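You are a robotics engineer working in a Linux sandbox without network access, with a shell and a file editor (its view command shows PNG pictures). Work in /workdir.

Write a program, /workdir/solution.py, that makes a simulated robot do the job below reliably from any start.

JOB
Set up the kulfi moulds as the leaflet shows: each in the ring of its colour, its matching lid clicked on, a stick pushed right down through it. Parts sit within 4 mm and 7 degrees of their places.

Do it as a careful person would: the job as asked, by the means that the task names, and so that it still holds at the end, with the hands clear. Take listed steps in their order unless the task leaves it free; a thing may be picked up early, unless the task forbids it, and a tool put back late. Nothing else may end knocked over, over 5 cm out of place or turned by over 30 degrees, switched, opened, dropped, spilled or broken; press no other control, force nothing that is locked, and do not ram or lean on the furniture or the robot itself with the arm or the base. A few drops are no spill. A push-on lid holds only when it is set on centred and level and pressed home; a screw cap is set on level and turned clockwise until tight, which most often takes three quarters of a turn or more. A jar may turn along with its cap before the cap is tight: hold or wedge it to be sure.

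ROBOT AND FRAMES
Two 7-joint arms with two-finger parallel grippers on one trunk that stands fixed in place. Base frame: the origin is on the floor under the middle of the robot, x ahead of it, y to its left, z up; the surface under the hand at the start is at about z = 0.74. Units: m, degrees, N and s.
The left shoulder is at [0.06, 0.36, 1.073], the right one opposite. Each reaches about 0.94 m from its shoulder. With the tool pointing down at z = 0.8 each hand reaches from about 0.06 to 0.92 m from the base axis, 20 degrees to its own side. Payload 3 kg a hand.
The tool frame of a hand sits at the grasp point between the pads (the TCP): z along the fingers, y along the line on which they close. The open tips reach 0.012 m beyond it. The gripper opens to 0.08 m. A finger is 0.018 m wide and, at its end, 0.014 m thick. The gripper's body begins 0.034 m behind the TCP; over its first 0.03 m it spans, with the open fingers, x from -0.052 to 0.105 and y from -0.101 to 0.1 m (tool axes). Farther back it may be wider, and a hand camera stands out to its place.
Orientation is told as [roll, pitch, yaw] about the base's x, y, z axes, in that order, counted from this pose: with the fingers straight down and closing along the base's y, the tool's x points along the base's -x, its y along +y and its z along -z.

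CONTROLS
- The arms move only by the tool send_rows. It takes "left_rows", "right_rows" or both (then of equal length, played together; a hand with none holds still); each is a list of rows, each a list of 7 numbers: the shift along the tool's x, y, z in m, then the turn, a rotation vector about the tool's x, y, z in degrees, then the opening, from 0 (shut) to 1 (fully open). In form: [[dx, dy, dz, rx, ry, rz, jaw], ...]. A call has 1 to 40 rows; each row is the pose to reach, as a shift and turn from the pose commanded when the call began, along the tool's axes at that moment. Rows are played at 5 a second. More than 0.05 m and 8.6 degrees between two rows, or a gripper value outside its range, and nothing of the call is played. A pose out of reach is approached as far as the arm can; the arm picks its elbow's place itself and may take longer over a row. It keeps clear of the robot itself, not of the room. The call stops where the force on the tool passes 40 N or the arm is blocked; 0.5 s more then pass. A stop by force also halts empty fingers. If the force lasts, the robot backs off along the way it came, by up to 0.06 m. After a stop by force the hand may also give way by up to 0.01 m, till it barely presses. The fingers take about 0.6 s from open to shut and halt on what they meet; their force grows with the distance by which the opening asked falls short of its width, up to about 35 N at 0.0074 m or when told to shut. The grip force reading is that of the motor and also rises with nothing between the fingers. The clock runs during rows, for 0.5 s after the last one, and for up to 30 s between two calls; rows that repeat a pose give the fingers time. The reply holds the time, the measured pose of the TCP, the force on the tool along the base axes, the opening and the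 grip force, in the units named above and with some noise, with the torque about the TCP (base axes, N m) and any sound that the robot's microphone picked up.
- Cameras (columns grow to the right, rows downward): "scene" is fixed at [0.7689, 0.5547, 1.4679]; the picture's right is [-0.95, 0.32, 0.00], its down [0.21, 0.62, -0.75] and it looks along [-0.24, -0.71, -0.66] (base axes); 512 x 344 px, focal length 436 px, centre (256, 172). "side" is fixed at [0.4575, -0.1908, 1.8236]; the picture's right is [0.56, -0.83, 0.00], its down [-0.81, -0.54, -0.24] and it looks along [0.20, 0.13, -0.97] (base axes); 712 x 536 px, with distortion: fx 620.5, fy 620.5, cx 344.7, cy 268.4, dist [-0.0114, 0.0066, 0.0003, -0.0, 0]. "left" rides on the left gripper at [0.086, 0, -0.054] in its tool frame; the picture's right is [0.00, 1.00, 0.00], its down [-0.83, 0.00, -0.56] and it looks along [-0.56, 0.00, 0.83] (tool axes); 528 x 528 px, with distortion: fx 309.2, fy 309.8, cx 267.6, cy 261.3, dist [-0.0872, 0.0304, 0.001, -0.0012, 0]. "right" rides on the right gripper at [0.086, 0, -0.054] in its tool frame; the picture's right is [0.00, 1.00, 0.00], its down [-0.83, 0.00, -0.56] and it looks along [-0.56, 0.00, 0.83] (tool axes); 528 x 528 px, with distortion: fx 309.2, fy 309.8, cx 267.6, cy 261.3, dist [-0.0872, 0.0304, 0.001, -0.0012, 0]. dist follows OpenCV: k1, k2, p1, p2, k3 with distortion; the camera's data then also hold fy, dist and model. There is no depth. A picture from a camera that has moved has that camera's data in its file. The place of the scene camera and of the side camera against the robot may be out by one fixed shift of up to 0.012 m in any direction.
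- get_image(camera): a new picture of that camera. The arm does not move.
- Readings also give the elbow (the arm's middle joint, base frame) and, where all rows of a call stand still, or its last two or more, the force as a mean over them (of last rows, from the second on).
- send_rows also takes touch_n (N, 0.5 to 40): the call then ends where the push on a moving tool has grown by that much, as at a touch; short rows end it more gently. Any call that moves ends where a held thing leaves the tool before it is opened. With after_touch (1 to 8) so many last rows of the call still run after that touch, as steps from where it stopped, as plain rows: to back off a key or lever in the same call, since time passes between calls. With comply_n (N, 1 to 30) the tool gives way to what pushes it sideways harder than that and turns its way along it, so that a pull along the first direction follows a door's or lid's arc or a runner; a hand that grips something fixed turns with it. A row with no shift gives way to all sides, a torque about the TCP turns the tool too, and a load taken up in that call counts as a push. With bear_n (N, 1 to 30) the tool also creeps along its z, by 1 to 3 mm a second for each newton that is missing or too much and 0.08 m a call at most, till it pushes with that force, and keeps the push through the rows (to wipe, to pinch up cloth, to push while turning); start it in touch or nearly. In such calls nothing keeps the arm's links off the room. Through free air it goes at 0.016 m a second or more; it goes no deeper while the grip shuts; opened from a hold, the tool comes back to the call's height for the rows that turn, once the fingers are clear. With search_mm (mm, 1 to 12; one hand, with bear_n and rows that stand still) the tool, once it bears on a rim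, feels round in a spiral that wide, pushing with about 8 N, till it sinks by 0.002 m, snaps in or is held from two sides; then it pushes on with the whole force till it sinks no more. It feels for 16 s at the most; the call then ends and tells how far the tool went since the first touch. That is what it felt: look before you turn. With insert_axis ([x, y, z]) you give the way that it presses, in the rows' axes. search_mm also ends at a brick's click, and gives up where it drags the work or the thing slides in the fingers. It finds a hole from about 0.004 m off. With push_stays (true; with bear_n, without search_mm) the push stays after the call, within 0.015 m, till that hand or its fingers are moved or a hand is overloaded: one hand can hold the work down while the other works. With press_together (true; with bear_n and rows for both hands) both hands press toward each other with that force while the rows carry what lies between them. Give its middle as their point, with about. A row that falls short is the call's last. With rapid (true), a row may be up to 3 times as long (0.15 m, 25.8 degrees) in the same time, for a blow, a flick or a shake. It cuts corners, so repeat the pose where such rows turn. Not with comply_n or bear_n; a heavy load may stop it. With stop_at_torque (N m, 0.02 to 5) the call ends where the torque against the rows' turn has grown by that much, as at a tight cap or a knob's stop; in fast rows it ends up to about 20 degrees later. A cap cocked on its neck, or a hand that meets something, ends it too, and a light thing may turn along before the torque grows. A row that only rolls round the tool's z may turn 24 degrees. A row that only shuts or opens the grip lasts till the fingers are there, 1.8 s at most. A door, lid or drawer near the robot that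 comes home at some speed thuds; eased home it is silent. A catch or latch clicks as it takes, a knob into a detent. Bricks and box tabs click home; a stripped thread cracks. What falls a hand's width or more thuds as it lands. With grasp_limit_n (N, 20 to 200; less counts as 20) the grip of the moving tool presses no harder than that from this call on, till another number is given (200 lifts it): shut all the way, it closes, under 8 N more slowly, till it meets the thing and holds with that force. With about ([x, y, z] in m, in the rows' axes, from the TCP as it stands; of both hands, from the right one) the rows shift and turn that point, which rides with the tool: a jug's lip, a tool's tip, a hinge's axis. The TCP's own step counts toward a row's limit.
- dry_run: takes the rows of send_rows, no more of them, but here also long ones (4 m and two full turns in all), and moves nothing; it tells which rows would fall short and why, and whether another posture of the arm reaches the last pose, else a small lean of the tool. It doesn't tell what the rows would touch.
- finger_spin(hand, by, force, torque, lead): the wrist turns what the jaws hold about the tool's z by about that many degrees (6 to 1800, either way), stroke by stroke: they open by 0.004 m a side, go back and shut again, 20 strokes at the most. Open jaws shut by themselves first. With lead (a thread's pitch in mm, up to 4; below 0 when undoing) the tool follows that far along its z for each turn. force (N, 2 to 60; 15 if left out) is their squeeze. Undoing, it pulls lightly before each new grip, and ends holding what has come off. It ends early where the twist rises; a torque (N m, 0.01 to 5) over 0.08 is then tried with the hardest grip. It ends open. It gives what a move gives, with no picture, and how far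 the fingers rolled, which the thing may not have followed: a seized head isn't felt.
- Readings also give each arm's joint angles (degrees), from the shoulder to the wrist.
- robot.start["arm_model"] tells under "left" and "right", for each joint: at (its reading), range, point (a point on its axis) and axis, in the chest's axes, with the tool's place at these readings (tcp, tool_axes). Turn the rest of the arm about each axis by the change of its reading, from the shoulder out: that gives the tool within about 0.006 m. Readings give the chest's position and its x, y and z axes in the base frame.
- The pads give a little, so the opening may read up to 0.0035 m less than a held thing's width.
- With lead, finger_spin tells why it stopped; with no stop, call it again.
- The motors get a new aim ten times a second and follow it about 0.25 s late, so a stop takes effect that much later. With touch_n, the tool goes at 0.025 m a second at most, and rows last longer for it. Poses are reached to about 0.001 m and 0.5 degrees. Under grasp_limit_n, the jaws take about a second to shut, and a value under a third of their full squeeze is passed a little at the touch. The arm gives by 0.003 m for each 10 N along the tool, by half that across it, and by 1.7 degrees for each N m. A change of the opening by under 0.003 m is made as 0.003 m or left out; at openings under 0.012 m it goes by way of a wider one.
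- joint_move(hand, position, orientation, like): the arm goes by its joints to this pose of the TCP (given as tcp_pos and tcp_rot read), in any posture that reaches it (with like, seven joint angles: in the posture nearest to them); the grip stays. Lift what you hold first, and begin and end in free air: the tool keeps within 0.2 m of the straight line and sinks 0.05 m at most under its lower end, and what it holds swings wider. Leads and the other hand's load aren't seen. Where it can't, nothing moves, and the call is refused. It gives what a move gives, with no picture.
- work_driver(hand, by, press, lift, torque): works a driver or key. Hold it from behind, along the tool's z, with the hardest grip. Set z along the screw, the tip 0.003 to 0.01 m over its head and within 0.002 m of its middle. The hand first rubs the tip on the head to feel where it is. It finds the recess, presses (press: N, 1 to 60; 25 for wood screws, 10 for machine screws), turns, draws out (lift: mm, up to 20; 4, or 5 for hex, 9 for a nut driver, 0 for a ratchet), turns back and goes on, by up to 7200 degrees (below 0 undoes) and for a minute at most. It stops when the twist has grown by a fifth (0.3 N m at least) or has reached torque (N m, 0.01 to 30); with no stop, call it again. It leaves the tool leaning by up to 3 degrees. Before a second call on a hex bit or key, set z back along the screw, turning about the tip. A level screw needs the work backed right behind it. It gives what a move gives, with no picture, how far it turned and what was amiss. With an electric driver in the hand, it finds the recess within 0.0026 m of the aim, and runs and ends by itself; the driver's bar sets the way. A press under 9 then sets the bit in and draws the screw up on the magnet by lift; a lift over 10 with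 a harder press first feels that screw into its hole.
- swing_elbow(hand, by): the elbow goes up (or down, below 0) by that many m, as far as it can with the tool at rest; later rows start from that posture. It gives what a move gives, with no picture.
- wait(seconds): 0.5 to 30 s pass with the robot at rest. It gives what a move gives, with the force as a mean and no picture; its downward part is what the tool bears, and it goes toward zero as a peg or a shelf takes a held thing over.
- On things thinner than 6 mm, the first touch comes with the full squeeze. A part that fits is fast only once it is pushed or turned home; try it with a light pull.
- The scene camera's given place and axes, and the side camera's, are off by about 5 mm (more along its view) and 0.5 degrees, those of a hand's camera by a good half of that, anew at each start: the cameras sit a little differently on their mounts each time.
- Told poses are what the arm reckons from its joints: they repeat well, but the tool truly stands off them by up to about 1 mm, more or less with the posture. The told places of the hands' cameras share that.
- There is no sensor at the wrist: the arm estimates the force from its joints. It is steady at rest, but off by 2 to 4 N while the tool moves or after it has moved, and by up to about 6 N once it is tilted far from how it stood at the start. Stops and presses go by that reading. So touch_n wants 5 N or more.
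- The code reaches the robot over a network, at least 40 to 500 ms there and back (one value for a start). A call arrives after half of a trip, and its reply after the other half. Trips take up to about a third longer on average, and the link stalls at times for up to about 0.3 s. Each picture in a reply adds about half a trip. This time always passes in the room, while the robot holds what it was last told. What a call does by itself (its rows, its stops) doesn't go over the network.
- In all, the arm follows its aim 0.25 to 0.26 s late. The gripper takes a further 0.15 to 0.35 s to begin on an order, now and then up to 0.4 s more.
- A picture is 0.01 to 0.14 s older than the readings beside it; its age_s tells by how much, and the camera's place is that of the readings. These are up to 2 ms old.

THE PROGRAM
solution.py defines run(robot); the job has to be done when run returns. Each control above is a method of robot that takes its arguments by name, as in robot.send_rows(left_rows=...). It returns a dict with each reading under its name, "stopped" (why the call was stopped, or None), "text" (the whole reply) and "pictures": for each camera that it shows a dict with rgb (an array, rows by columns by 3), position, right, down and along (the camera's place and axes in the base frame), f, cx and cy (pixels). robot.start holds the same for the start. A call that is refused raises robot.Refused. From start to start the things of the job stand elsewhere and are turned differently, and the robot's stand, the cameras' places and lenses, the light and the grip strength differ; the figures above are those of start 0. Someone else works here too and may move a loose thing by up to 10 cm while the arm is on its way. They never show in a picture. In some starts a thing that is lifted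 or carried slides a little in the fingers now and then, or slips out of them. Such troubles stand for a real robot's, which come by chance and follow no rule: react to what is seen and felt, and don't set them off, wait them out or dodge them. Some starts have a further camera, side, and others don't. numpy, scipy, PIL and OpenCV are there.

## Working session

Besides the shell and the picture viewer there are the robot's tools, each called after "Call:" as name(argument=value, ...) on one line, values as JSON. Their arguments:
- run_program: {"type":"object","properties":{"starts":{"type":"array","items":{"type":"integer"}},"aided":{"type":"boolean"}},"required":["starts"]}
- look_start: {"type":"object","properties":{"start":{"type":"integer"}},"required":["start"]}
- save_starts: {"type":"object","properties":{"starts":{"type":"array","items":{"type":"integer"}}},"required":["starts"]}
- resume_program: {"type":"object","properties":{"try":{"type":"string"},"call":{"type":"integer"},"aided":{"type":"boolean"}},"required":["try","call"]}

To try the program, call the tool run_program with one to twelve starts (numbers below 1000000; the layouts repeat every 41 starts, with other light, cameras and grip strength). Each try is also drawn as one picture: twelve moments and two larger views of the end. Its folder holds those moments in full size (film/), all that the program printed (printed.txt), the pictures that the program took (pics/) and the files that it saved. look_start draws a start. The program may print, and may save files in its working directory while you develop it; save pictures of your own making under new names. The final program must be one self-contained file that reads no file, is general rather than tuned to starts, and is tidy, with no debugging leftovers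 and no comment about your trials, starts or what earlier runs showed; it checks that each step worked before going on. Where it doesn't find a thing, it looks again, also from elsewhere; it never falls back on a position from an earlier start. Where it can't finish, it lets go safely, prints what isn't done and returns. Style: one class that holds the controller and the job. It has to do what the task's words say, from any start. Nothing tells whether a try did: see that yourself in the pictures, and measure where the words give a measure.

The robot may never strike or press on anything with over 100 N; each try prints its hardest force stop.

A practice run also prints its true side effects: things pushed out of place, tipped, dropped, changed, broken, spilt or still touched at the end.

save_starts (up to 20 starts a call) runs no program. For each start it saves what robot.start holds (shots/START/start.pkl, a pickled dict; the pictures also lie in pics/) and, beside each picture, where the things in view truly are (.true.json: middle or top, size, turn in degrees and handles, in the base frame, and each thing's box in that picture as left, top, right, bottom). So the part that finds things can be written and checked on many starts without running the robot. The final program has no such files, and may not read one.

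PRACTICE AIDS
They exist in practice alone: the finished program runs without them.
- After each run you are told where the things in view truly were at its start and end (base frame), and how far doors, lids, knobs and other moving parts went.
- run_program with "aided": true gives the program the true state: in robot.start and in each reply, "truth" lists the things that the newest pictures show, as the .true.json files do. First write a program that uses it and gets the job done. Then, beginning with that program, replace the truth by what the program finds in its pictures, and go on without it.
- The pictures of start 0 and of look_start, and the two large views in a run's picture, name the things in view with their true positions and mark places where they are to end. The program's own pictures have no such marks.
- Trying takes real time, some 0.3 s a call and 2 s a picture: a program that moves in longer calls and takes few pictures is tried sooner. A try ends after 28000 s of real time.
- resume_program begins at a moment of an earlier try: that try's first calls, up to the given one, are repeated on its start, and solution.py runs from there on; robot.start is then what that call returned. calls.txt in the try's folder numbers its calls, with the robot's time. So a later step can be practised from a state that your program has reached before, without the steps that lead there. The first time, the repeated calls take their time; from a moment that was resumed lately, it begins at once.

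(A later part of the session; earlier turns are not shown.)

Call:
run_program(starts=[40,68,69,70,71,72,73,74,75,76,77,78], aided=false)

```text
start 40: the program ran to its end; ended at 679 s after 429 calls; force stops 0; side effects: none; picture: runs/027_start40/film.png
truly, at the start (base frame, m): red mould middle [0.825, 0.159, 0.786], turned -101.0 degrees; bamboo stick middle [0.815, 0.09, 0.812], turned -90.0 degrees; yellow mould middle [0.586, 0.178, 0.786], turned 26.0 degrees; bamboo stick middle [0.815, 0.05, 0.812], turned -90.0 degrees; green mould middle [0.706, 0.27, 0.786], turned -90.0 degrees; bamboo stick middle [0.815, 0.01, 0.812], turned -90.0 degrees; blue mould middle [0.785, 0.32, 0.786], turned 25.0 degrees; bamboo stick middle [0.815, -0.03, 0.812], turned -90.0 degrees; pink mould middle [0.584, 0.269, 0.786], turned 39.0 degrees; bamboo stick middle [0.815, -0.07, 0.812], turned -90.0 degrees; purple mould middle [0.693, 0.193, 0.786], turned -90.0 degrees; bamboo stick middle [0.815, -0.11, 0.812], turned -90.0 degrees; red mould lid middle [0.616, -0.29, 0.761], turned -90.0 degrees; yellow mould lid middle [0.822, -0.178, 0.761], turned 170.0 degrees; green mould lid middle [0.699, -0.235, 0.761], turned -85.0 degrees; blue mould lid middle [0.632, -0.165, 0.761], turned -171.0 degrees
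truly, at the end (base frame, m): red mould middle [0.701, 0.059, 0.792], turned -93.0 degrees; bamboo stick middle [0.632, 0.058, 0.82], turned -102.0 degrees; yellow mould middle [0.7, -0.009, 0.792], turned 13.0 degrees; bamboo stick middle [0.633, -0.01, 0.82], turned -76.0 degrees; green mould middle [0.701, -0.077, 0.792], turned -149.0 degrees; bamboo stick middle [0.633, -0.077, 0.82], turned -102.0 degrees; blue mould middle [0.632, 0.058, 0.792], turned -6.0 degrees; bamboo stick middle [0.701, 0.059, 0.82], turned -84.0 degrees; pink mould middle [0.633, -0.01, 0.792], turned 6.0 degrees; bamboo stick middle [0.7, -0.009, 0.82], turned -104.0 degrees; purple mould middle [0.633, -0.077, 0.792], turned -99.0 degrees; bamboo stick middle [0.701, -0.077, 0.82], turned -101.0 degrees; red mould lid middle [0.701, 0.059, 0.834], turned -63.0 degrees; yellow mould lid middle [0.7, -0.009, 0.834], turned 154.0 degrees; green mould lid middle [0.701, -0.077, 0.834], turned -65.0 degrees; blue mould lid middle [0.632, 0.058, 0.834], turned 178.0 degrees
All six moulds are set up.

start 68: the program ran to its end; ended at 869 s after 453 calls; force stops 0; side effects: none; picture: runs/027_start68/film.png
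truly, at the start (base frame, m): red mould middle [0.746, 0.23, 0.786], turned -90.0 degrees; bamboo stick middle [0.765, 0.14, 0.812], turned -90.0 degrees; yellow mould middle [0.523, 0.229, 0.786], turned -75.0 degrees; bamboo stick middle [0.765, 0.1, 0.812], turned -90.0 degrees; green mould middle [0.65, 0.368, 0.786], turned 160.0 degrees; bamboo stick middle [0.765, 0.06, 0.812], turned -90.0 degrees; blue mould middle [0.727, 0.36, 0.786], turned -2.0 degrees; bamboo stick middle [0.765, 0.02, 0.812], turned -90.0 degrees; pink mould middle [0.573, 0.384, 0.786], turned -7.0 degrees; bamboo stick middle [0.765, -0.02, 0.812], turned -90.0 degrees; purple mould middle [0.681, 0.255, 0.786], turned -68.0 degrees; bamboo stick middle [0.765, -0.06, 0.812], turned -90.0 degrees; red mould lid middle [0.527, -0.226, 0.761], turned 34.0 degrees; yellow mould lid middle [0.798, -0.129, 0.761], turned 9.0 degrees; green mould lid middle [0.656, -0.15, 0.761], turned -90.0 degrees; blue mould lid middle [0.566, -0.15, 0.761], turned -90.0 degrees
truly, at the end (base frame, m): red mould middle [0.65, 0.109, 0.792], turned -107.0 degrees; bamboo stick middle [0.582, 0.108, 0.82], turned -92.0 degrees; yellow mould middle [0.65, 0.041, 0.792], turned -95.0 degrees; bamboo stick middle [0.583, 0.041, 0.82], turned -65.0 degrees; green mould middle [0.65, -0.027, 0.792], turned 130.0 degrees; bamboo stick middle [0.583, -0.028, 0.82], turned -76.0 degrees; blue mould middle [0.582, 0.108, 0.792], turned -41.0 degrees; bamboo stick middle [0.65, 0.109, 0.82], turned -94.0 degrees; pink mould middle [0.583, 0.041, 0.792], turned -45.0 degrees; bamboo stick middle [0.65, 0.041, 0.82], turned -104.0 degrees; purple mould middle [0.583, -0.028, 0.792], turned -89.0 degrees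; bamboo stick middle [0.65, -0.027, 0.82], turned -114.0 degrees; red mould lid middle [0.65, 0.109, 0.834], turned 59.0 degrees; yellow mould lid middle [0.65, 0.041, 0.834], turned 60.0 degrees; green mould lid middle [0.65, -0.027, 0.834], turned -121.0 degrees; blue mould lid middle [0.582, 0.108, 0.834], turned -79.0 degrees
All six moulds are set up.

start 69: the program ran to its end; ended at 701 s after 428 calls; force stops 1, the hardest at 40 N; side effects: none; picture: runs/027_start69/film.png
truly, at the start (base frame, m): red mould middle [0.797, 0.231, 0.786], turned 2.0 degrees; bamboo stick middle [0.765, 0.14, 0.812], turned -90.0 degrees; yellow mould middle [0.545, 0.22, 0.786], turned 5.0 degrees; bamboo stick middle [0.765, 0.1, 0.812], turned -90.0 degrees; green mould middle [0.648, 0.345, 0.786], turned 47.0 degrees; bamboo stick middle [0.765, 0.06, 0.812], turned -90.0 degrees; blue mould middle [0.761, 0.317, 0.786], turned -1.0 degrees; bamboo stick middle [0.765, 0.02, 0.812], turned -90.0 degrees; pink mould middle [0.536, 0.376, 0.786], turned 11.0 degrees; bamboo stick middle [0.765, -0.02, 0.812], turned -90.0 degrees; purple mould middle [0.683, 0.19, 0.786], turned 70.0 degrees; bamboo stick middle [0.765, -0.06, 0.812], turned -90.0 degrees; red mould lid middle [0.566, -0.24, 0.761], turned -90.0 degrees; yellow mould lid middle [0.758, -0.114, 0.761], turned -40.0 degrees; green mould lid middle [0.663, -0.167, 0.761], turned -133.0 degrees; blue mould lid middle [0.537, -0.137, 0.761], turned 111.0 degrees
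truly, at the end (base frame, m): red mould middle [0.65, 0.109, 0.792], turned 14.0 degrees; bamboo stick middle [0.582, 0.108, 0.82], turned -92.0 degrees; yellow mould middle [0.651, 0.041, 0.792], turned -18.0 degrees; bamboo stick middle [0.582, 0.04, 0.82], turned -66.0 degrees; green mould middle [0.651, -0.028, 0.792], turned 16.0 degrees; bamboo stick middle [0.582, -0.028, 0.82], turned -47.0 degrees; blue mould middle [0.582, 0.108, 0.792], turned -33.0 degrees; bamboo stick middle [0.65, 0.109, 0.82], turned -106.0 degrees; pink mould middle [0.582, 0.04, 0.792], turned -25.0 degrees; bamboo stick middle [0.651, 0.041, 0.82], turned -104.0 degrees; purple mould middle [0.583, -0.028, 0.792], turned 106.0 degrees; bamboo stick middle [0.651, -0.028, 0.82], turned -114.0 degrees; red mould lid middle [0.65, 0.109, 0.834], turned -70.0 degrees; yellow mould lid middle [0.651, 0.041, 0.834], turned 68.0 degrees; green mould lid middle [0.651, -0.028, 0.834], turned -153.0 degrees; blue mould lid middle [0.582, 0.108, 0.834], turned 118.0 degrees
All six moulds are set up.

start 70: the program ran to its end; ended at 795 s after 411 calls; force stops 0; side effects: none; picture: runs/027_start70/film.png
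truly, at the start (base frame, m): red mould middle [0.784, 0.075, 0.786], turned 36.0 degrees; bamboo stick middle [0.766, -0.01, 0.811], turned -90.0 degrees; yellow mould middle [0.59, 0.099, 0.786], turned 10.0 degrees; bamboo stick middle [0.766, -0.05, 0.811], turned -90.0 degrees; green mould middle [0.653, 0.144, 0.786], turned -177.0 degrees; bamboo stick middle [0.766, -0.09, 0.811], turned -90.0 degrees; blue mould middle [0.775, 0.15, 0.786], turned -62.0 degrees; bamboo stick middle [0.766, -0.13, 0.811], turned -90.0 degrees; pink mould middle [0.542, 0.195, 0.786], turned -104.0 degrees; bamboo stick middle [0.766, -0.17, 0.811], turned -90.0 degrees; purple mould middle [0.694, 0.056, 0.786], turned -89.0 degrees; bamboo stick middle [0.766, -0.21, 0.811], turned -90.0 degrees; red mould lid middle [0.612, -0.46, 0.761], turned 4.0 degrees; yellow mould lid middle [0.744, -0.28, 0.761], turned 111.0 degrees; green mould lid middle [0.636, -0.302, 0.761], turned -86.0 degrees; blue mould lid middle [0.523, -0.322, 0.761], turned -103.0 degrees
truly, at the end (base frame, m): red mould middle [0.651, -0.041, 0.792], turned 37.0 degrees; bamboo stick middle [0.582, -0.042, 0.82], turned -104.0 degrees; yellow mould middle [0.65, -0.11, 0.792], turned 2.0 degrees; bamboo stick middle [0.583, -0.11, 0.82], turned -114.0 degrees; green mould middle [0.651, -0.178, 0.792], turned 155.0 degrees; bamboo stick middle [0.582, -0.178, 0.82], turned -124.0 degrees; blue mould middle [0.582, -0.042, 0.792], turned -84.0 degrees; bamboo stick middle [0.651, -0.041, 0.82], turned -114.0 degrees; pink mould middle [0.583, -0.11, 0.792], turned -124.0 degrees; bamboo stick middle [0.65, -0.11, 0.82], turned -114.0 degrees; purple mould middle [0.582, -0.178, 0.792], turned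 -89.0 degrees; bamboo stick middle [0.651, -0.178, 0.82], turned -124.0 degrees; red mould lid middle [0.651, -0.041, 0.834], turned 57.0 degrees; yellow mould lid middle [0.65, -0.11, 0.834], turned 131.0 degrees; green mould lid middle [0.651, -0.178, 0.834], turned -127.0 degrees; blue mould lid middle [0.582, -0.042, 0.834], turned -74.0 degrees
All six moulds are set up.

start 71: the program ran to its end; ended at 703 s after 429 calls; force stops 0; side effects: none; picture: runs/027_start71/film.png
truly, at the start (base frame, m): red mould middle [0.775, 0.153, 0.786], turned 61.0 degrees; bamboo stick middle [0.815, 0.09, 0.812], turned -90.0 degrees; yellow mould middle [0.616, 0.18, 0.786], turned -90.0 degrees; bamboo stick middle [0.815, 0.05, 0.812], turned -90.0 degrees; green mould middle [0.7, 0.277, 0.786], turned -85.0 degrees; bamboo stick middle [0.815, 0.01, 0.812], turned -90.0 degrees; blue mould middle [0.777, 0.229, 0.786], turned -104.0 degrees; bamboo stick middle [0.815, -0.03, 0.812], turned -90.0 degrees; pink mould middle [0.611, 0.246, 0.786], turned 20.0 degrees; bamboo stick middle [0.815, -0.07, 0.812], turned -90.0 degrees; purple mould middle [0.706, 0.18, 0.786], turned -90.0 degrees; bamboo stick middle [0.815, -0.11, 0.812], turned -90.0 degrees; red mould lid middle [0.616, -0.29, 0.761], turned -90.0 degrees; yellow mould lid middle [0.849, -0.203, 0.761], turned -70.0 degrees; green mould lid middle [0.716, -0.168, 0.761], turned 107.0 degrees; blue mould lid middle [0.612, -0.175, 0.761], turned 13.0 degrees
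truly, at the end (base frame, m): red mould middle [0.7, 0.057, 0.792], turned 69.0 degrees; bamboo stick middle [0.632, 0.059, 0.82], turned -102.0 degrees; yellow mould middle [0.7, -0.01, 0.792], turned -82.0 degrees; bamboo stick middle [0.633, -0.01, 0.82], turned -76.0 degrees; green mould middle [0.701, -0.078, 0.792], turned -112.0 degrees; bamboo stick middle [0.631, -0.079, 0.82], turned -104.0 degrees; blue mould middle [0.632, 0.059, 0.792], turned -135.0 degrees; bamboo stick middle [0.7, 0.057, 0.82], turned -94.0 degrees; pink mould middle [0.633, -0.01, 0.792], turned -11.0 degrees; bamboo stick middle [0.7, -0.01, 0.82], turned -94.0 degrees; purple mould middle [0.631, -0.079, 0.792], turned -104.0 degrees; bamboo stick middle [0.701, -0.078, 0.82], turned -102.0 degrees; red mould lid middle [0.7, 0.057, 0.834], turned -62.0 degrees; yellow mould lid middle [0.7, -0.01, 0.834], turned -81.0 degrees; green mould lid middle [0.701, -0.078, 0.834], turned 51.0 degrees; blue mould lid middle [0.632, 0.059, 0.834], turned -8.0 degrees
Setback: the green ring's lid did not enter
All six moulds are set up.

start 72: the program ran to its end; ended at 721 s after 414 calls; force stops 0; side effects: none; picture: runs/027_start72/film.png
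truly, at the start (base frame, m): red mould middle [0.808, 0.11, 0.786], turned -20.0 degrees; bamboo stick middle [0.766, 0.04, 0.811], turned -90.0 degrees; yellow mould middle [0.566, 0.13, 0.786], turned -90.0 degrees; bamboo stick middle [0.766, 0.0, 0.811], turned -90.0 degrees; green mould middle [0.673, 0.284, 0.786], turned -28.0 degrees; bamboo stick middle [0.766, -0.04, 0.811], turned -90.0 degrees; blue mould middle [0.779, 0.245, 0.786], turned 146.0 degrees; bamboo stick middle [0.766, -0.08, 0.811], turned -90.0 degrees; pink mould middle [0.555, 0.285, 0.786], turned 39.0 degrees; bamboo stick middle [0.766, -0.12, 0.811], turned -90.0 degrees; purple mould middle [0.658, 0.186, 0.786], turned -158.0 degrees; bamboo stick middle [0.766, -0.16, 0.811], turned -90.0 degrees; red mould lid middle [0.566, -0.34, 0.761], turned -90.0 degrees; yellow mould lid middle [0.746, -0.25, 0.761], turned -90.0 degrees; green mould lid middle [0.667, -0.23, 0.761], turned -47.0 degrees; blue mould lid middle [0.544, -0.263, 0.761], turned 112.0 degrees
truly, at the end (base frame, m): red mould middle [0.651, 0.009, 0.792], turned -72.0 degrees; bamboo stick middle [0.583, 0.008, 0.82], turned -102.0 degrees; yellow mould middle [0.651, -0.059, 0.792], turned -103.0 degrees; bamboo stick middle [0.582, -0.06, 0.82], turned -103.0 degrees; green mould middle [0.651, -0.128, 0.792], turned -68.0 degrees; bamboo stick middle [0.582, -0.127, 0.82], turned -114.0 degrees; blue mould middle [0.583, 0.008, 0.792], turned 116.0 degrees; bamboo stick middle [0.651, 0.009, 0.82], turned -114.0 degrees; pink mould middle [0.582, -0.06, 0.792], turned 9.0 degrees; bamboo stick middle [0.651, -0.059, 0.82], turned -114.0 degrees; purple mould middle [0.582, -0.127, 0.792], turned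 -176.0 degrees; bamboo stick middle [0.651, -0.128, 0.82], turned -124.0 degrees; red mould lid middle [0.651, 0.009, 0.834], turned -51.0 degrees; yellow mould lid middle [0.651, -0.059, 0.834], turned -113.0 degrees; green mould lid middle [0.651, -0.128, 0.834], turned -96.0 degrees; blue mould lid middle [0.583, 0.008, 0.834], turned 121.0 degrees
All six moulds are set up.

start 73: the program ran to its end; ended at 824 s after 452 calls; force stops 0; side effects: none; picture: runs/027_start73/film.png
truly, at the start (base frame, m): red mould middle [0.749, 0.092, 0.786], turned -145.0 degrees; bamboo stick middle [0.765, 0.04, 0.812], turned -90.0 degrees; yellow mould middle [0.581, 0.138, 0.786], turned -179.0 degrees; bamboo stick middle [0.765, 0.0, 0.812], turned -90.0 degrees; green mould middle [0.645, 0.274, 0.786], turned -149.0 degrees; bamboo stick middle [0.765, -0.04, 0.812], turned -90.0 degrees; blue mould middle [0.753, 0.254, 0.786], turned -163.0 degrees; bamboo stick middle [0.765, -0.08, 0.812], turned -90.0 degrees; pink mould middle [0.545, 0.204, 0.786], turned -20.0 degrees; bamboo stick middle [0.765, -0.12, 0.812], turned -90.0 degrees; purple mould middle [0.647, 0.107, 0.786], turned -106.0 degrees; bamboo stick middle [0.765, -0.16, 0.812], turned -90.0 degrees; red mould lid middle [0.599, -0.409, 0.761], turned 176.0 degrees; yellow mould lid middle [0.769, -0.209, 0.761], turned -69.0 degrees; green mould lid middle [0.656, -0.25, 0.761], turned -90.0 degrees; blue mould lid middle [0.574, -0.308, 0.761], turned -20.0 degrees
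truly, at the end (base frame, m): red mould middle [0.65, 0.008, 0.792], turned -155.0 degrees; bamboo stick middle [0.583, 0.007, 0.82], turned -102.0 degrees; yellow mould middle [0.651, -0.059, 0.792], turned 170.0 degrees; bamboo stick middle [0.582, -0.06, 0.82], turned -114.0 degrees; green mould middle [0.65, -0.127, 0.792], turned -178.0 degrees; bamboo stick middle [0.581, -0.127, 0.82], turned -114.0 degrees; blue mould middle [0.583, 0.007, 0.792], turned 165.0 degrees; bamboo stick middle [0.65, 0.008, 0.82], turned -114.0 degrees; pink mould middle [0.582, -0.059, 0.792], turned -41.0 degrees; bamboo stick middle [0.651, -0.059, 0.82], turned -114.0 degrees; purple mould middle [0.582, -0.127, 0.792], turned -106.0 degrees; bamboo stick middle [0.65, -0.127, 0.82], turned -124.0 degrees; red mould lid middle [0.65, 0.008, 0.834], turned -144.0 degrees; yellow mould lid middle [0.651, -0.059, 0.834], turned 18.0 degrees; green mould lid middle [0.65, -0.127, 0.834], turned -139.0 degrees; blue mould lid middle [0.583, 0.007, 0.834], turned 12.0 degrees
All six moulds are set up.

start 74: the program ran to its end; ended at 692 s after 423 calls; force stops 0; side effects: none; picture: runs/027_start74/film.png
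truly, at the start (base frame, m): red mould middle [0.767, 0.099, 0.786], turned -96.0 degrees; bamboo stick middle [0.765, 0.04, 0.812], turned -90.0 degrees; yellow mould middle [0.566, 0.13, 0.786], turned -90.0 degrees; bamboo stick middle [0.765, 0.0, 0.812], turned -90.0 degrees; green mould middle [0.657, 0.264, 0.786], turned -19.0 degrees; bamboo stick middle [0.765, -0.04, 0.812], turned -90.0 degrees; blue mould middle [0.79, 0.277, 0.786], turned -28.0 degrees; bamboo stick middle [0.765, -0.08, 0.812], turned -90.0 degrees; pink mould middle [0.533, 0.208, 0.786], turned 129.0 degrees; bamboo stick middle [0.765, -0.12, 0.812], turned -90.0 degrees; purple mould middle [0.64, 0.191, 0.786], turned -176.0 degrees; bamboo stick middle [0.765, -0.16, 0.812], turned -90.0 degrees; red mould lid middle [0.566, -0.34, 0.761], turned -90.0 degrees; yellow mould lid middle [0.76, -0.215, 0.761], turned -40.0 degrees; green mould lid middle [0.663, -0.216, 0.761], turned -136.0 degrees; blue mould lid middle [0.583, -0.275, 0.761], turned 172.0 degrees
truly, at the end (base frame, m): red mould middle [0.651, 0.009, 0.792], turned -83.0 degrees; bamboo stick middle [0.582, 0.008, 0.82], turned -102.0 degrees; yellow mould middle [0.649, -0.06, 0.792], turned -100.0 degrees; bamboo stick middle [0.583, -0.059, 0.82], turned -114.0 degrees; green mould middle [0.651, -0.128, 0.792], turned -87.0 degrees; bamboo stick middle [0.583, -0.127, 0.82], turned -114.0 degrees; blue mould middle [0.582, 0.008, 0.792], turned -58.0 degrees; bamboo stick middle [0.651, 0.009, 0.82], turned -114.0 degrees; pink mould middle [0.583, -0.059, 0.792], turned 109.0 degrees; bamboo stick middle [0.65, -0.06, 0.82], turned -114.0 degrees; purple mould middle [0.583, -0.127, 0.792],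 turned 163.0 degrees; bamboo stick middle [0.651, -0.127, 0.82], turned -124.0 degrees; red mould lid middle [0.651, 0.009, 0.834], turned -77.0 degrees; yellow mould lid middle [0.649, -0.06, 0.834], turned 61.0 degrees; green mould lid middle [0.651, -0.128, 0.834], turned 154.0 degrees; blue mould lid middle [0.582, 0.008, 0.834], turned 171.0 degrees
All six moulds are set up.

start 75: the program ran to its end; ended at 709 s after 415 calls; force stops 1, the hardest at 40 N; side effects: none; picture: runs/027_start75/film.png
truly, at the start (base frame, m): red mould middle [0.803, 0.064, 0.786], turned 166.0 degrees; bamboo stick middle [0.815, -0.01, 0.812], turned -90.0 degrees; yellow mould middle [0.616, 0.08, 0.786], turned -90.0 degrees; bamboo stick middle [0.815, -0.05, 0.812], turned -90.0 degrees; green mould middle [0.72, 0.159, 0.786], turned -139.0 degrees; bamboo stick middle [0.815, -0.09, 0.812], turned -90.0 degrees; blue mould middle [0.831, 0.239, 0.786], turned 111.0 degrees; bamboo stick middle [0.815, -0.13, 0.812], turned -90.0 degrees; pink mould middle [0.632, 0.199, 0.786], turned -7.0 degrees; bamboo stick middle [0.815, -0.17, 0.812], turned -90.0 degrees; purple mould middle [0.685, 0.065, 0.786], turned -141.0 degrees; bamboo stick middle [0.815, -0.21, 0.812], turned -90.0 degrees; red mould lid middle [0.616, -0.39, 0.761], turned -90.0 degrees; yellow mould lid middle [0.809, -0.262, 0.761], turned 158.0 degrees; green mould lid middle [0.686, -0.29, 0.761], turned 158.0 degrees; blue mould lid middle [0.593, -0.309, 0.761], turned -103.0 degrees
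truly, at the end (base frame, m): red mould middle [0.7, -0.042, 0.792], turned 156.0 degrees; bamboo stick middle [0.633, -0.043, 0.82], turned -83.0 degrees; yellow mould middle [0.7, -0.109, 0.792], turned -103.0 degrees; bamboo stick middle [0.632, -0.11, 0.82], turned -104.0 degrees; green mould middle [0.701, -0.178, 0.792], turned 171.0 degrees; bamboo stick middle [0.633, -0.178, 0.82], turned -124.0 degrees; blue mould middle [0.633, -0.043, 0.792], turned 81.0 degrees; bamboo stick middle [0.7, -0.042, 0.82], turned -114.0 degrees; pink mould middle [0.632, -0.11, 0.792], turned -36.0 degrees; bamboo stick middle [0.7, -0.109, 0.82], turned -124.0 degrees; purple mould middle [0.633, -0.178, 0.792], turned -148.0 degrees; bamboo stick middle [0.701, -0.178, 0.82], turned -124.0 degrees; red mould lid middle [0.7, -0.042, 0.834], turned -50.0 degrees; yellow mould lid middle [0.7, -0.109, 0.834], turned -102.0 degrees; green mould lid middle [0.701, -0.178, 0.834], turned 117.0 degrees; blue mould lid middle [0.633, -0.043, 0.834], turned -93.0 degrees
All six moulds are set up.

start 76: the program ran to its end; ended at 801 s after 463 calls; force stops 0; side effects: none; picture: runs/027_start76/film.png
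truly, at the start (base frame, m): red mould middle [0.785, 0.087, 0.786], turned 101.0 degrees; bamboo stick middle [0.815, 0.04, 0.812], turned -90.0 degrees; yellow mould middle [0.637, 0.148, 0.786], turned 67.0 degrees; bamboo stick middle [0.815, 0.0, 0.812], turned -90.0 degrees; green mould middle [0.716, 0.26, 0.786], turned 15.0 degrees; bamboo stick middle [0.815, -0.04, 0.812], turned -90.0 degrees; blue mould middle [0.789, 0.29, 0.786], turned -30.0 degrees; bamboo stick middle [0.815, -0.08, 0.812], turned -90.0 degrees; pink mould middle [0.586, 0.282, 0.786], turned -41.0 degrees; bamboo stick middle [0.815, -0.12, 0.812], turned -90.0 degrees; purple mould middle [0.713, 0.194, 0.786], turned 178.0 degrees; bamboo stick middle [0.815, -0.16, 0.812], turned -90.0 degrees; red mould lid middle [0.632, -0.333, 0.761], turned -128.0 degrees; yellow mould lid middle [0.859, -0.233, 0.761], turned 98.0 degrees; green mould lid middle [0.689, -0.231, 0.761], turned -12.0 degrees; blue mould lid middle [0.616, -0.25, 0.761], turned -90.0 degrees
truly, at the end (base frame, m): red mould middle [0.7, 0.009, 0.792], turned 68.0 degrees; bamboo stick middle [0.632, 0.008, 0.82], turned -102.0 degrees; yellow mould middle [0.699, -0.06, 0.792], turned 47.0 degrees; bamboo stick middle [0.632, -0.06, 0.82], turned -94.0 degrees; green mould middle [0.701, -0.128, 0.792], turned 86.0 degrees; bamboo stick middle [0.633, -0.128, 0.82], turned -113.0 degrees; blue mould middle [0.632, 0.008, 0.792], turned -58.0 degrees; bamboo stick middle [0.7, 0.009, 0.82], turned -104.0 degrees; pink mould middle [0.631, -0.06, 0.792], turned -72.0 degrees; bamboo stick middle [0.699, -0.06, 0.82], turned -104.0 degrees; purple mould middle [0.633, -0.128, 0.792], turned 159.0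 degrees; bamboo stick middle [0.701, -0.128, 0.82], turned -124.0 degrees; red mould lid middle [0.7, 0.009, 0.834], turned -108.0 degrees; yellow mould lid middle [0.699, -0.06, 0.834], turned 138.0 degrees; green mould lid middle [0.701, -0.128, 0.834], turned -62.0 degrees; blue mould lid middle [0.632, 0.008, 0.834], turned -90.0 degrees
All six moulds are set up.

start 77: the program ran to its end; ended at 741 s after 468 calls; force stops 0; side effects: none; picture: runs/027_start77/film.png
truly, at the start (base frame, m): red mould middle [0.83, 0.163, 0.786], turned -87.0 degrees; bamboo stick middle [0.815, 0.09, 0.812], turned -90.0 degrees; yellow mould middle [0.608, 0.229, 0.786], turned 95.0 degrees; bamboo stick middle [0.815, 0.05, 0.812], turned -90.0 degrees; green mould middle [0.705, 0.337, 0.786], turned 70.0 degrees; bamboo stick middle [0.815, 0.01, 0.812], turned -90.0 degrees; blue mould middle [0.833, 0.302, 0.786], turned 169.0 degrees; bamboo stick middle [0.815, -0.03, 0.812], turned -90.0 degrees; pink mould middle [0.635, 0.301, 0.786], turned 27.0 degrees; bamboo stick middle [0.815, -0.07, 0.812], turned -90.0 degrees; purple mould middle [0.706, 0.18, 0.786], turned -90.0 degrees; bamboo stick middle [0.815, -0.11, 0.812], turned -90.0 degrees; red mould lid middle [0.577, -0.282, 0.761], turned -23.0 degrees; yellow mould lid middle [0.791, -0.164, 0.761], turned 150.0 degrees; green mould lid middle [0.706, -0.2, 0.761], turned -90.0 degrees; blue mould lid middle [0.623, -0.174, 0.761], turned -57.0 degrees
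truly, at the end (base frame, m): red mould middle [0.701, 0.058, 0.792], turned -76.0 degrees; bamboo stick middle [0.631, 0.058, 0.82], turned -102.0 degrees; yellow mould middle [0.701, -0.009, 0.792], turned 38.0 degrees; bamboo stick middle [0.632, -0.01, 0.82], turned -76.0 degrees; green mould middle [0.701, -0.077, 0.792], turned 41.0 degrees; bamboo stick middle [0.632, -0.077, 0.82], turned -137.0 degrees; blue mould middle [0.631, 0.058, 0.792], turned 131.0 degrees; bamboo stick middle [0.701, 0.058, 0.82], turned -94.0 degrees; pink mould middle [0.632, -0.01, 0.792], turned -11.0 degrees; bamboo stick middle [0.701, -0.009, 0.82], turned -104.0 degrees; purple mould middle [0.632, -0.077, 0.792], turned -103.0 degrees; bamboo stick middle [0.701, -0.077, 0.82], turned -102.0 degrees; red mould lid middle [0.701, 0.058, 0.834], turned 9.0 degrees; yellow mould lid middle [0.701, -0.009, 0.834], turned 169.0 degrees; green mould lid middle [0.701, -0.077, 0.834], turned -129.0 degrees; blue mould lid middle [0.631, 0.058, 0.834], turned -61.0 degrees
Setback: the purple ring's stick slipped out of the fingers
All six moulds are set up.

start 78: the program ran to its end; ended at 662 s after 411 calls; force stops 1, the hardest at 40 N; side effects: none; picture: runs/027_start78/film.png
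truly, at the start (base frame, m): red mould middle [0.773, 0.082, 0.786], turned -10.0 degrees; bamboo stick middle [0.765, 0.04, 0.812], turned -90.0 degrees; yellow mould middle [0.524, 0.16, 0.786], turned 9.0 degrees; bamboo stick middle [0.765, 0.0, 0.812], turned -90.0 degrees; green mould middle [0.677, 0.27, 0.786], turned 3.0 degrees; bamboo stick middle [0.765, -0.04, 0.812], turned -90.0 degrees; blue mould middle [0.803, 0.217, 0.786], turned -27.0 degrees; bamboo stick middle [0.765, -0.08, 0.812], turned -90.0 degrees; pink mould middle [0.582, 0.26, 0.786], turned -34.0 degrees; bamboo stick middle [0.765, -0.12, 0.812], turned -90.0 degrees; purple mould middle [0.629, 0.15, 0.786], turned -23.0 degrees; bamboo stick middle [0.765, -0.16, 0.812], turned -90.0 degrees; red mould lid middle [0.566, -0.34, 0.761], turned -90.0 degrees; yellow mould lid middle [0.748, -0.225, 0.761], turned 110.0 degrees; green mould lid middle [0.656, -0.25, 0.761], turned -90.0 degrees; blue mould lid middle [0.566, -0.25, 0.761], turned -90.0 degrees
truly, at the end (base frame, m): red mould middle [0.651, 0.009, 0.792], turned -101.0 degrees; bamboo stick middle [0.583, 0.008, 0.82], turned -102.0 degrees; yellow mould middle [0.651, -0.059, 0.792], turned -1.0 degrees; bamboo stick middle [0.583, -0.059, 0.82], turned -114.0 degrees; green mould middle [0.651, -0.127, 0.792], turned -24.0 degrees; bamboo stick middle [0.584, -0.128, 0.82], turned -118.0 degrees; blue mould middle [0.583, 0.008, 0.792], turned -59.0 degrees; bamboo stick middle [0.651, 0.009, 0.82], turned -114.0 degrees; pink mould middle [0.583, -0.059, 0.792], turned -65.0 degrees; bamboo stick middle [0.651, -0.059, 0.82], turned -114.0 degrees; purple mould middle [0.583, -0.128, 0.792], turned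 -43.0 degrees; bamboo stick middle [0.651, -0.127, 0.82], turned -124.0 degrees; red mould lid middle [0.651, 0.009, 0.834], turned -50.0 degrees; yellow mould lid middle [0.651, -0.059, 0.834], turned 110.0 degrees; green mould lid middle [0.651, -0.127, 0.834], turned -138.0 degrees; blue mould lid middle [0.583, 0.008, 0.834], turned -90.0 degrees
All six moulds are set up.
```

```bash
cd /workdir; md5sum solution.py clean.py; ls runs | grep 027; ls runs/027_start40 runs/027_start40/film; for d in runs/027_*; do echo "== $d"; cat $d/printed.txt; done
```

```text
57581cc8bba4c1a81c4843e2af5eb34c  solution.py
57581cc8bba4c1a81c4843e2af5eb34c  clean.py
027_start40
027_start68
027_start69
027_start70
027_start71
027_start72
027_start73
027_start74
027_start75
027_start76
027_start77
027_start78
runs/027_start40:
calls.txt
film
film.png
pics
printed.txt
solution.py

runs/027_start40/film:
00_0s.png
01_22s.png
02_79s.png
03_103s.png
04_130s.png
05_161s.png
06_228s.png
07_286s.png
08_354s.png
09_441s.png
10_605s.png
11_679s.png
== runs/027_start40
All six moulds are set up.
== runs/027_start68
All six moulds are set up.
== runs/027_start69
All six moulds are set up.
== runs/027_start70
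All six moulds are set up.
== runs/027_start71
Setback: the green ring's lid did not enter
All six moulds are set up.
== runs/027_start72
All six moulds are set up.
== runs/027_start73
All six moulds are set up.
== runs/027_start74
All six moulds are set up.
== runs/027_start75
All six moulds are set up.
== runs/027_start76
All six moulds are set up.
== runs/027_start77
Setback: the purple ring's stick slipped out of the fingers
All six moulds are set up.
== runs/027_start78
All six moulds are set up.
```

View /workdir/runs/027_start40/film.png

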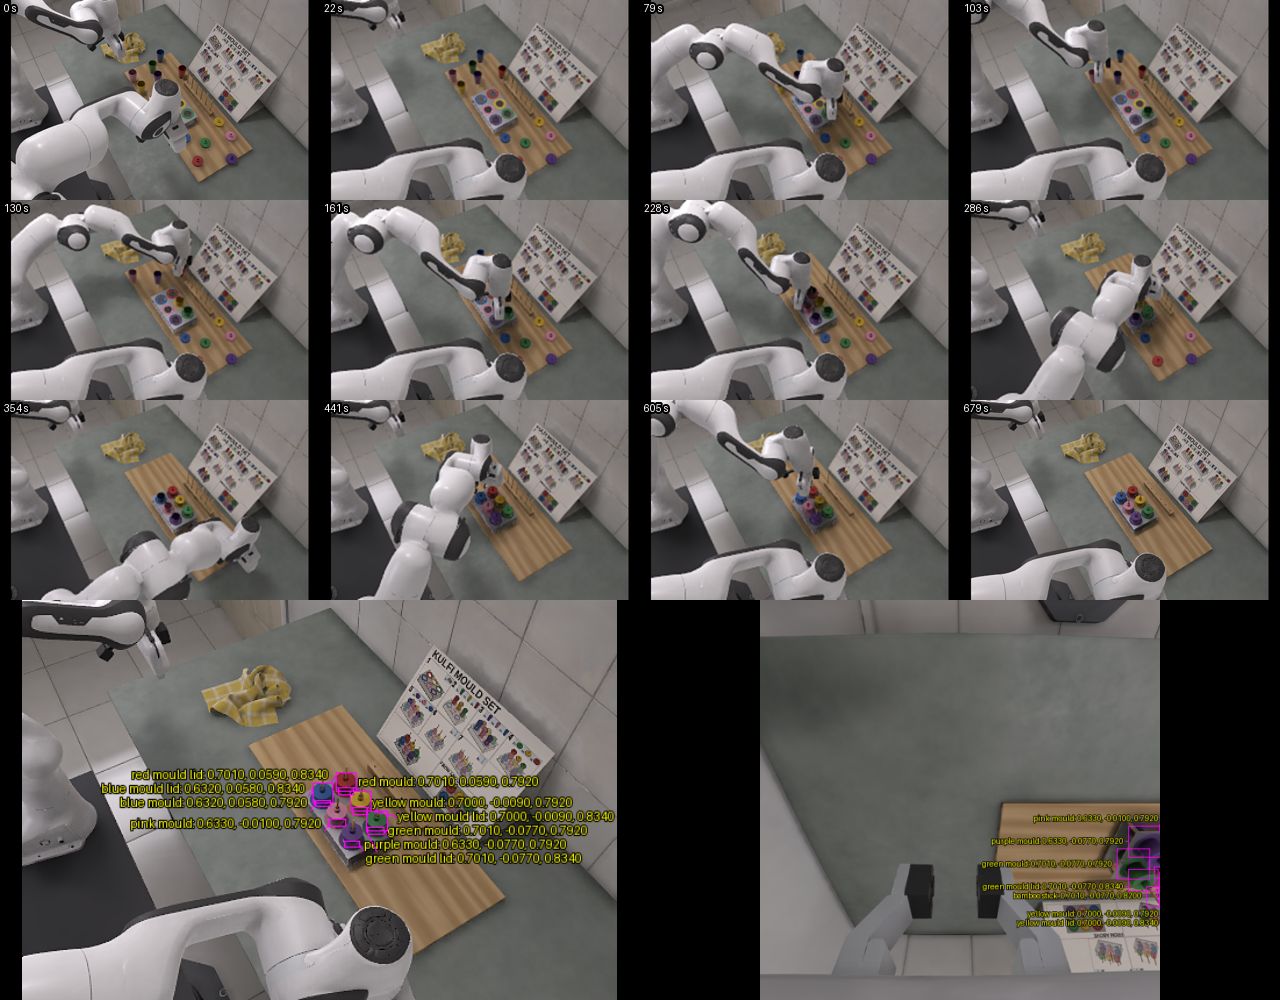

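```bash
cd /workdir; ls runs/027_start40/pics | tail -8; ls runs/027_start40/pics | wc -l; tail -12 runs/027_start40/calls.txt | cut -c1-200; ls runs/027_start77/pics | tail -6; ls tools; cat runs/027_start40/pics/$(ls runs/027_start40/pics | grep json | tail -1)
```

```text
468_left.json
468_left.png
470_left.json
470_left.png
472_left.json
472_left.png
474_left.json
474_left.png
226
418 657.9 s send_rows
419 659.5 s send_rows
420 661.5 s send_rows
421 661.6 s get_image
422 664.3 s send_rows
423 664.4 s get_image
424 667.5 s send_rows
425 667.6 s get_image
426 670.7 s send_rows
427 670.8 s get_image
428 678.4 s send_rows
429 679.4 s send_rows
509_left.json
509_left.png
511_left.json
511_left.png
514_left.json
514_left.png
base.py
build.sh
cam.py
crops.py
e0.npy
ed.py
exp_drag.py
layouts.pkl
looks.py
m1.py
m2.py
m3.py
off.py
sheet.py
stickf.py
summ.sh
t1.py
t2.py
t3.py
t_cast.py
t_cast2.py
t_drag.py
t_flat.py
t_gap.py
t_gap2.py
t_grip.py
t_hit.py
t_lean.py
t_lean2.py
t_lean3.py
t_lean4.py
t_lean5.py
t_lean6.py
t_loc.py
t_off.py
t_own.py
t_push.py
t_push2.py
t_slide.py
t_slide2.py
t_slide3.py
t_slide4.py
t_stick.py
t_survey.py
t_tip.py
t_tip2.py
t_tip3.py
t_tumble.py
t_x.py
t_y.py
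tilted.py
tplan.py
tr.py
vis.py
{"position": [0.7133, 0.0412, 0.9931], "right": [0.7507, -0.6606, -0.0028], "down": [-0.545, -0.6217, 0.5626], "along": [-0.3734, -0.4208, -0.8268], "f": 309.2, "cx": 267.6, "cy": 261.3, "fy": 309.8, "dist": [-0.0872, 0.0304, 0.001, -0.0012, 0], "model": "radial", "age_s": 0.023}
```

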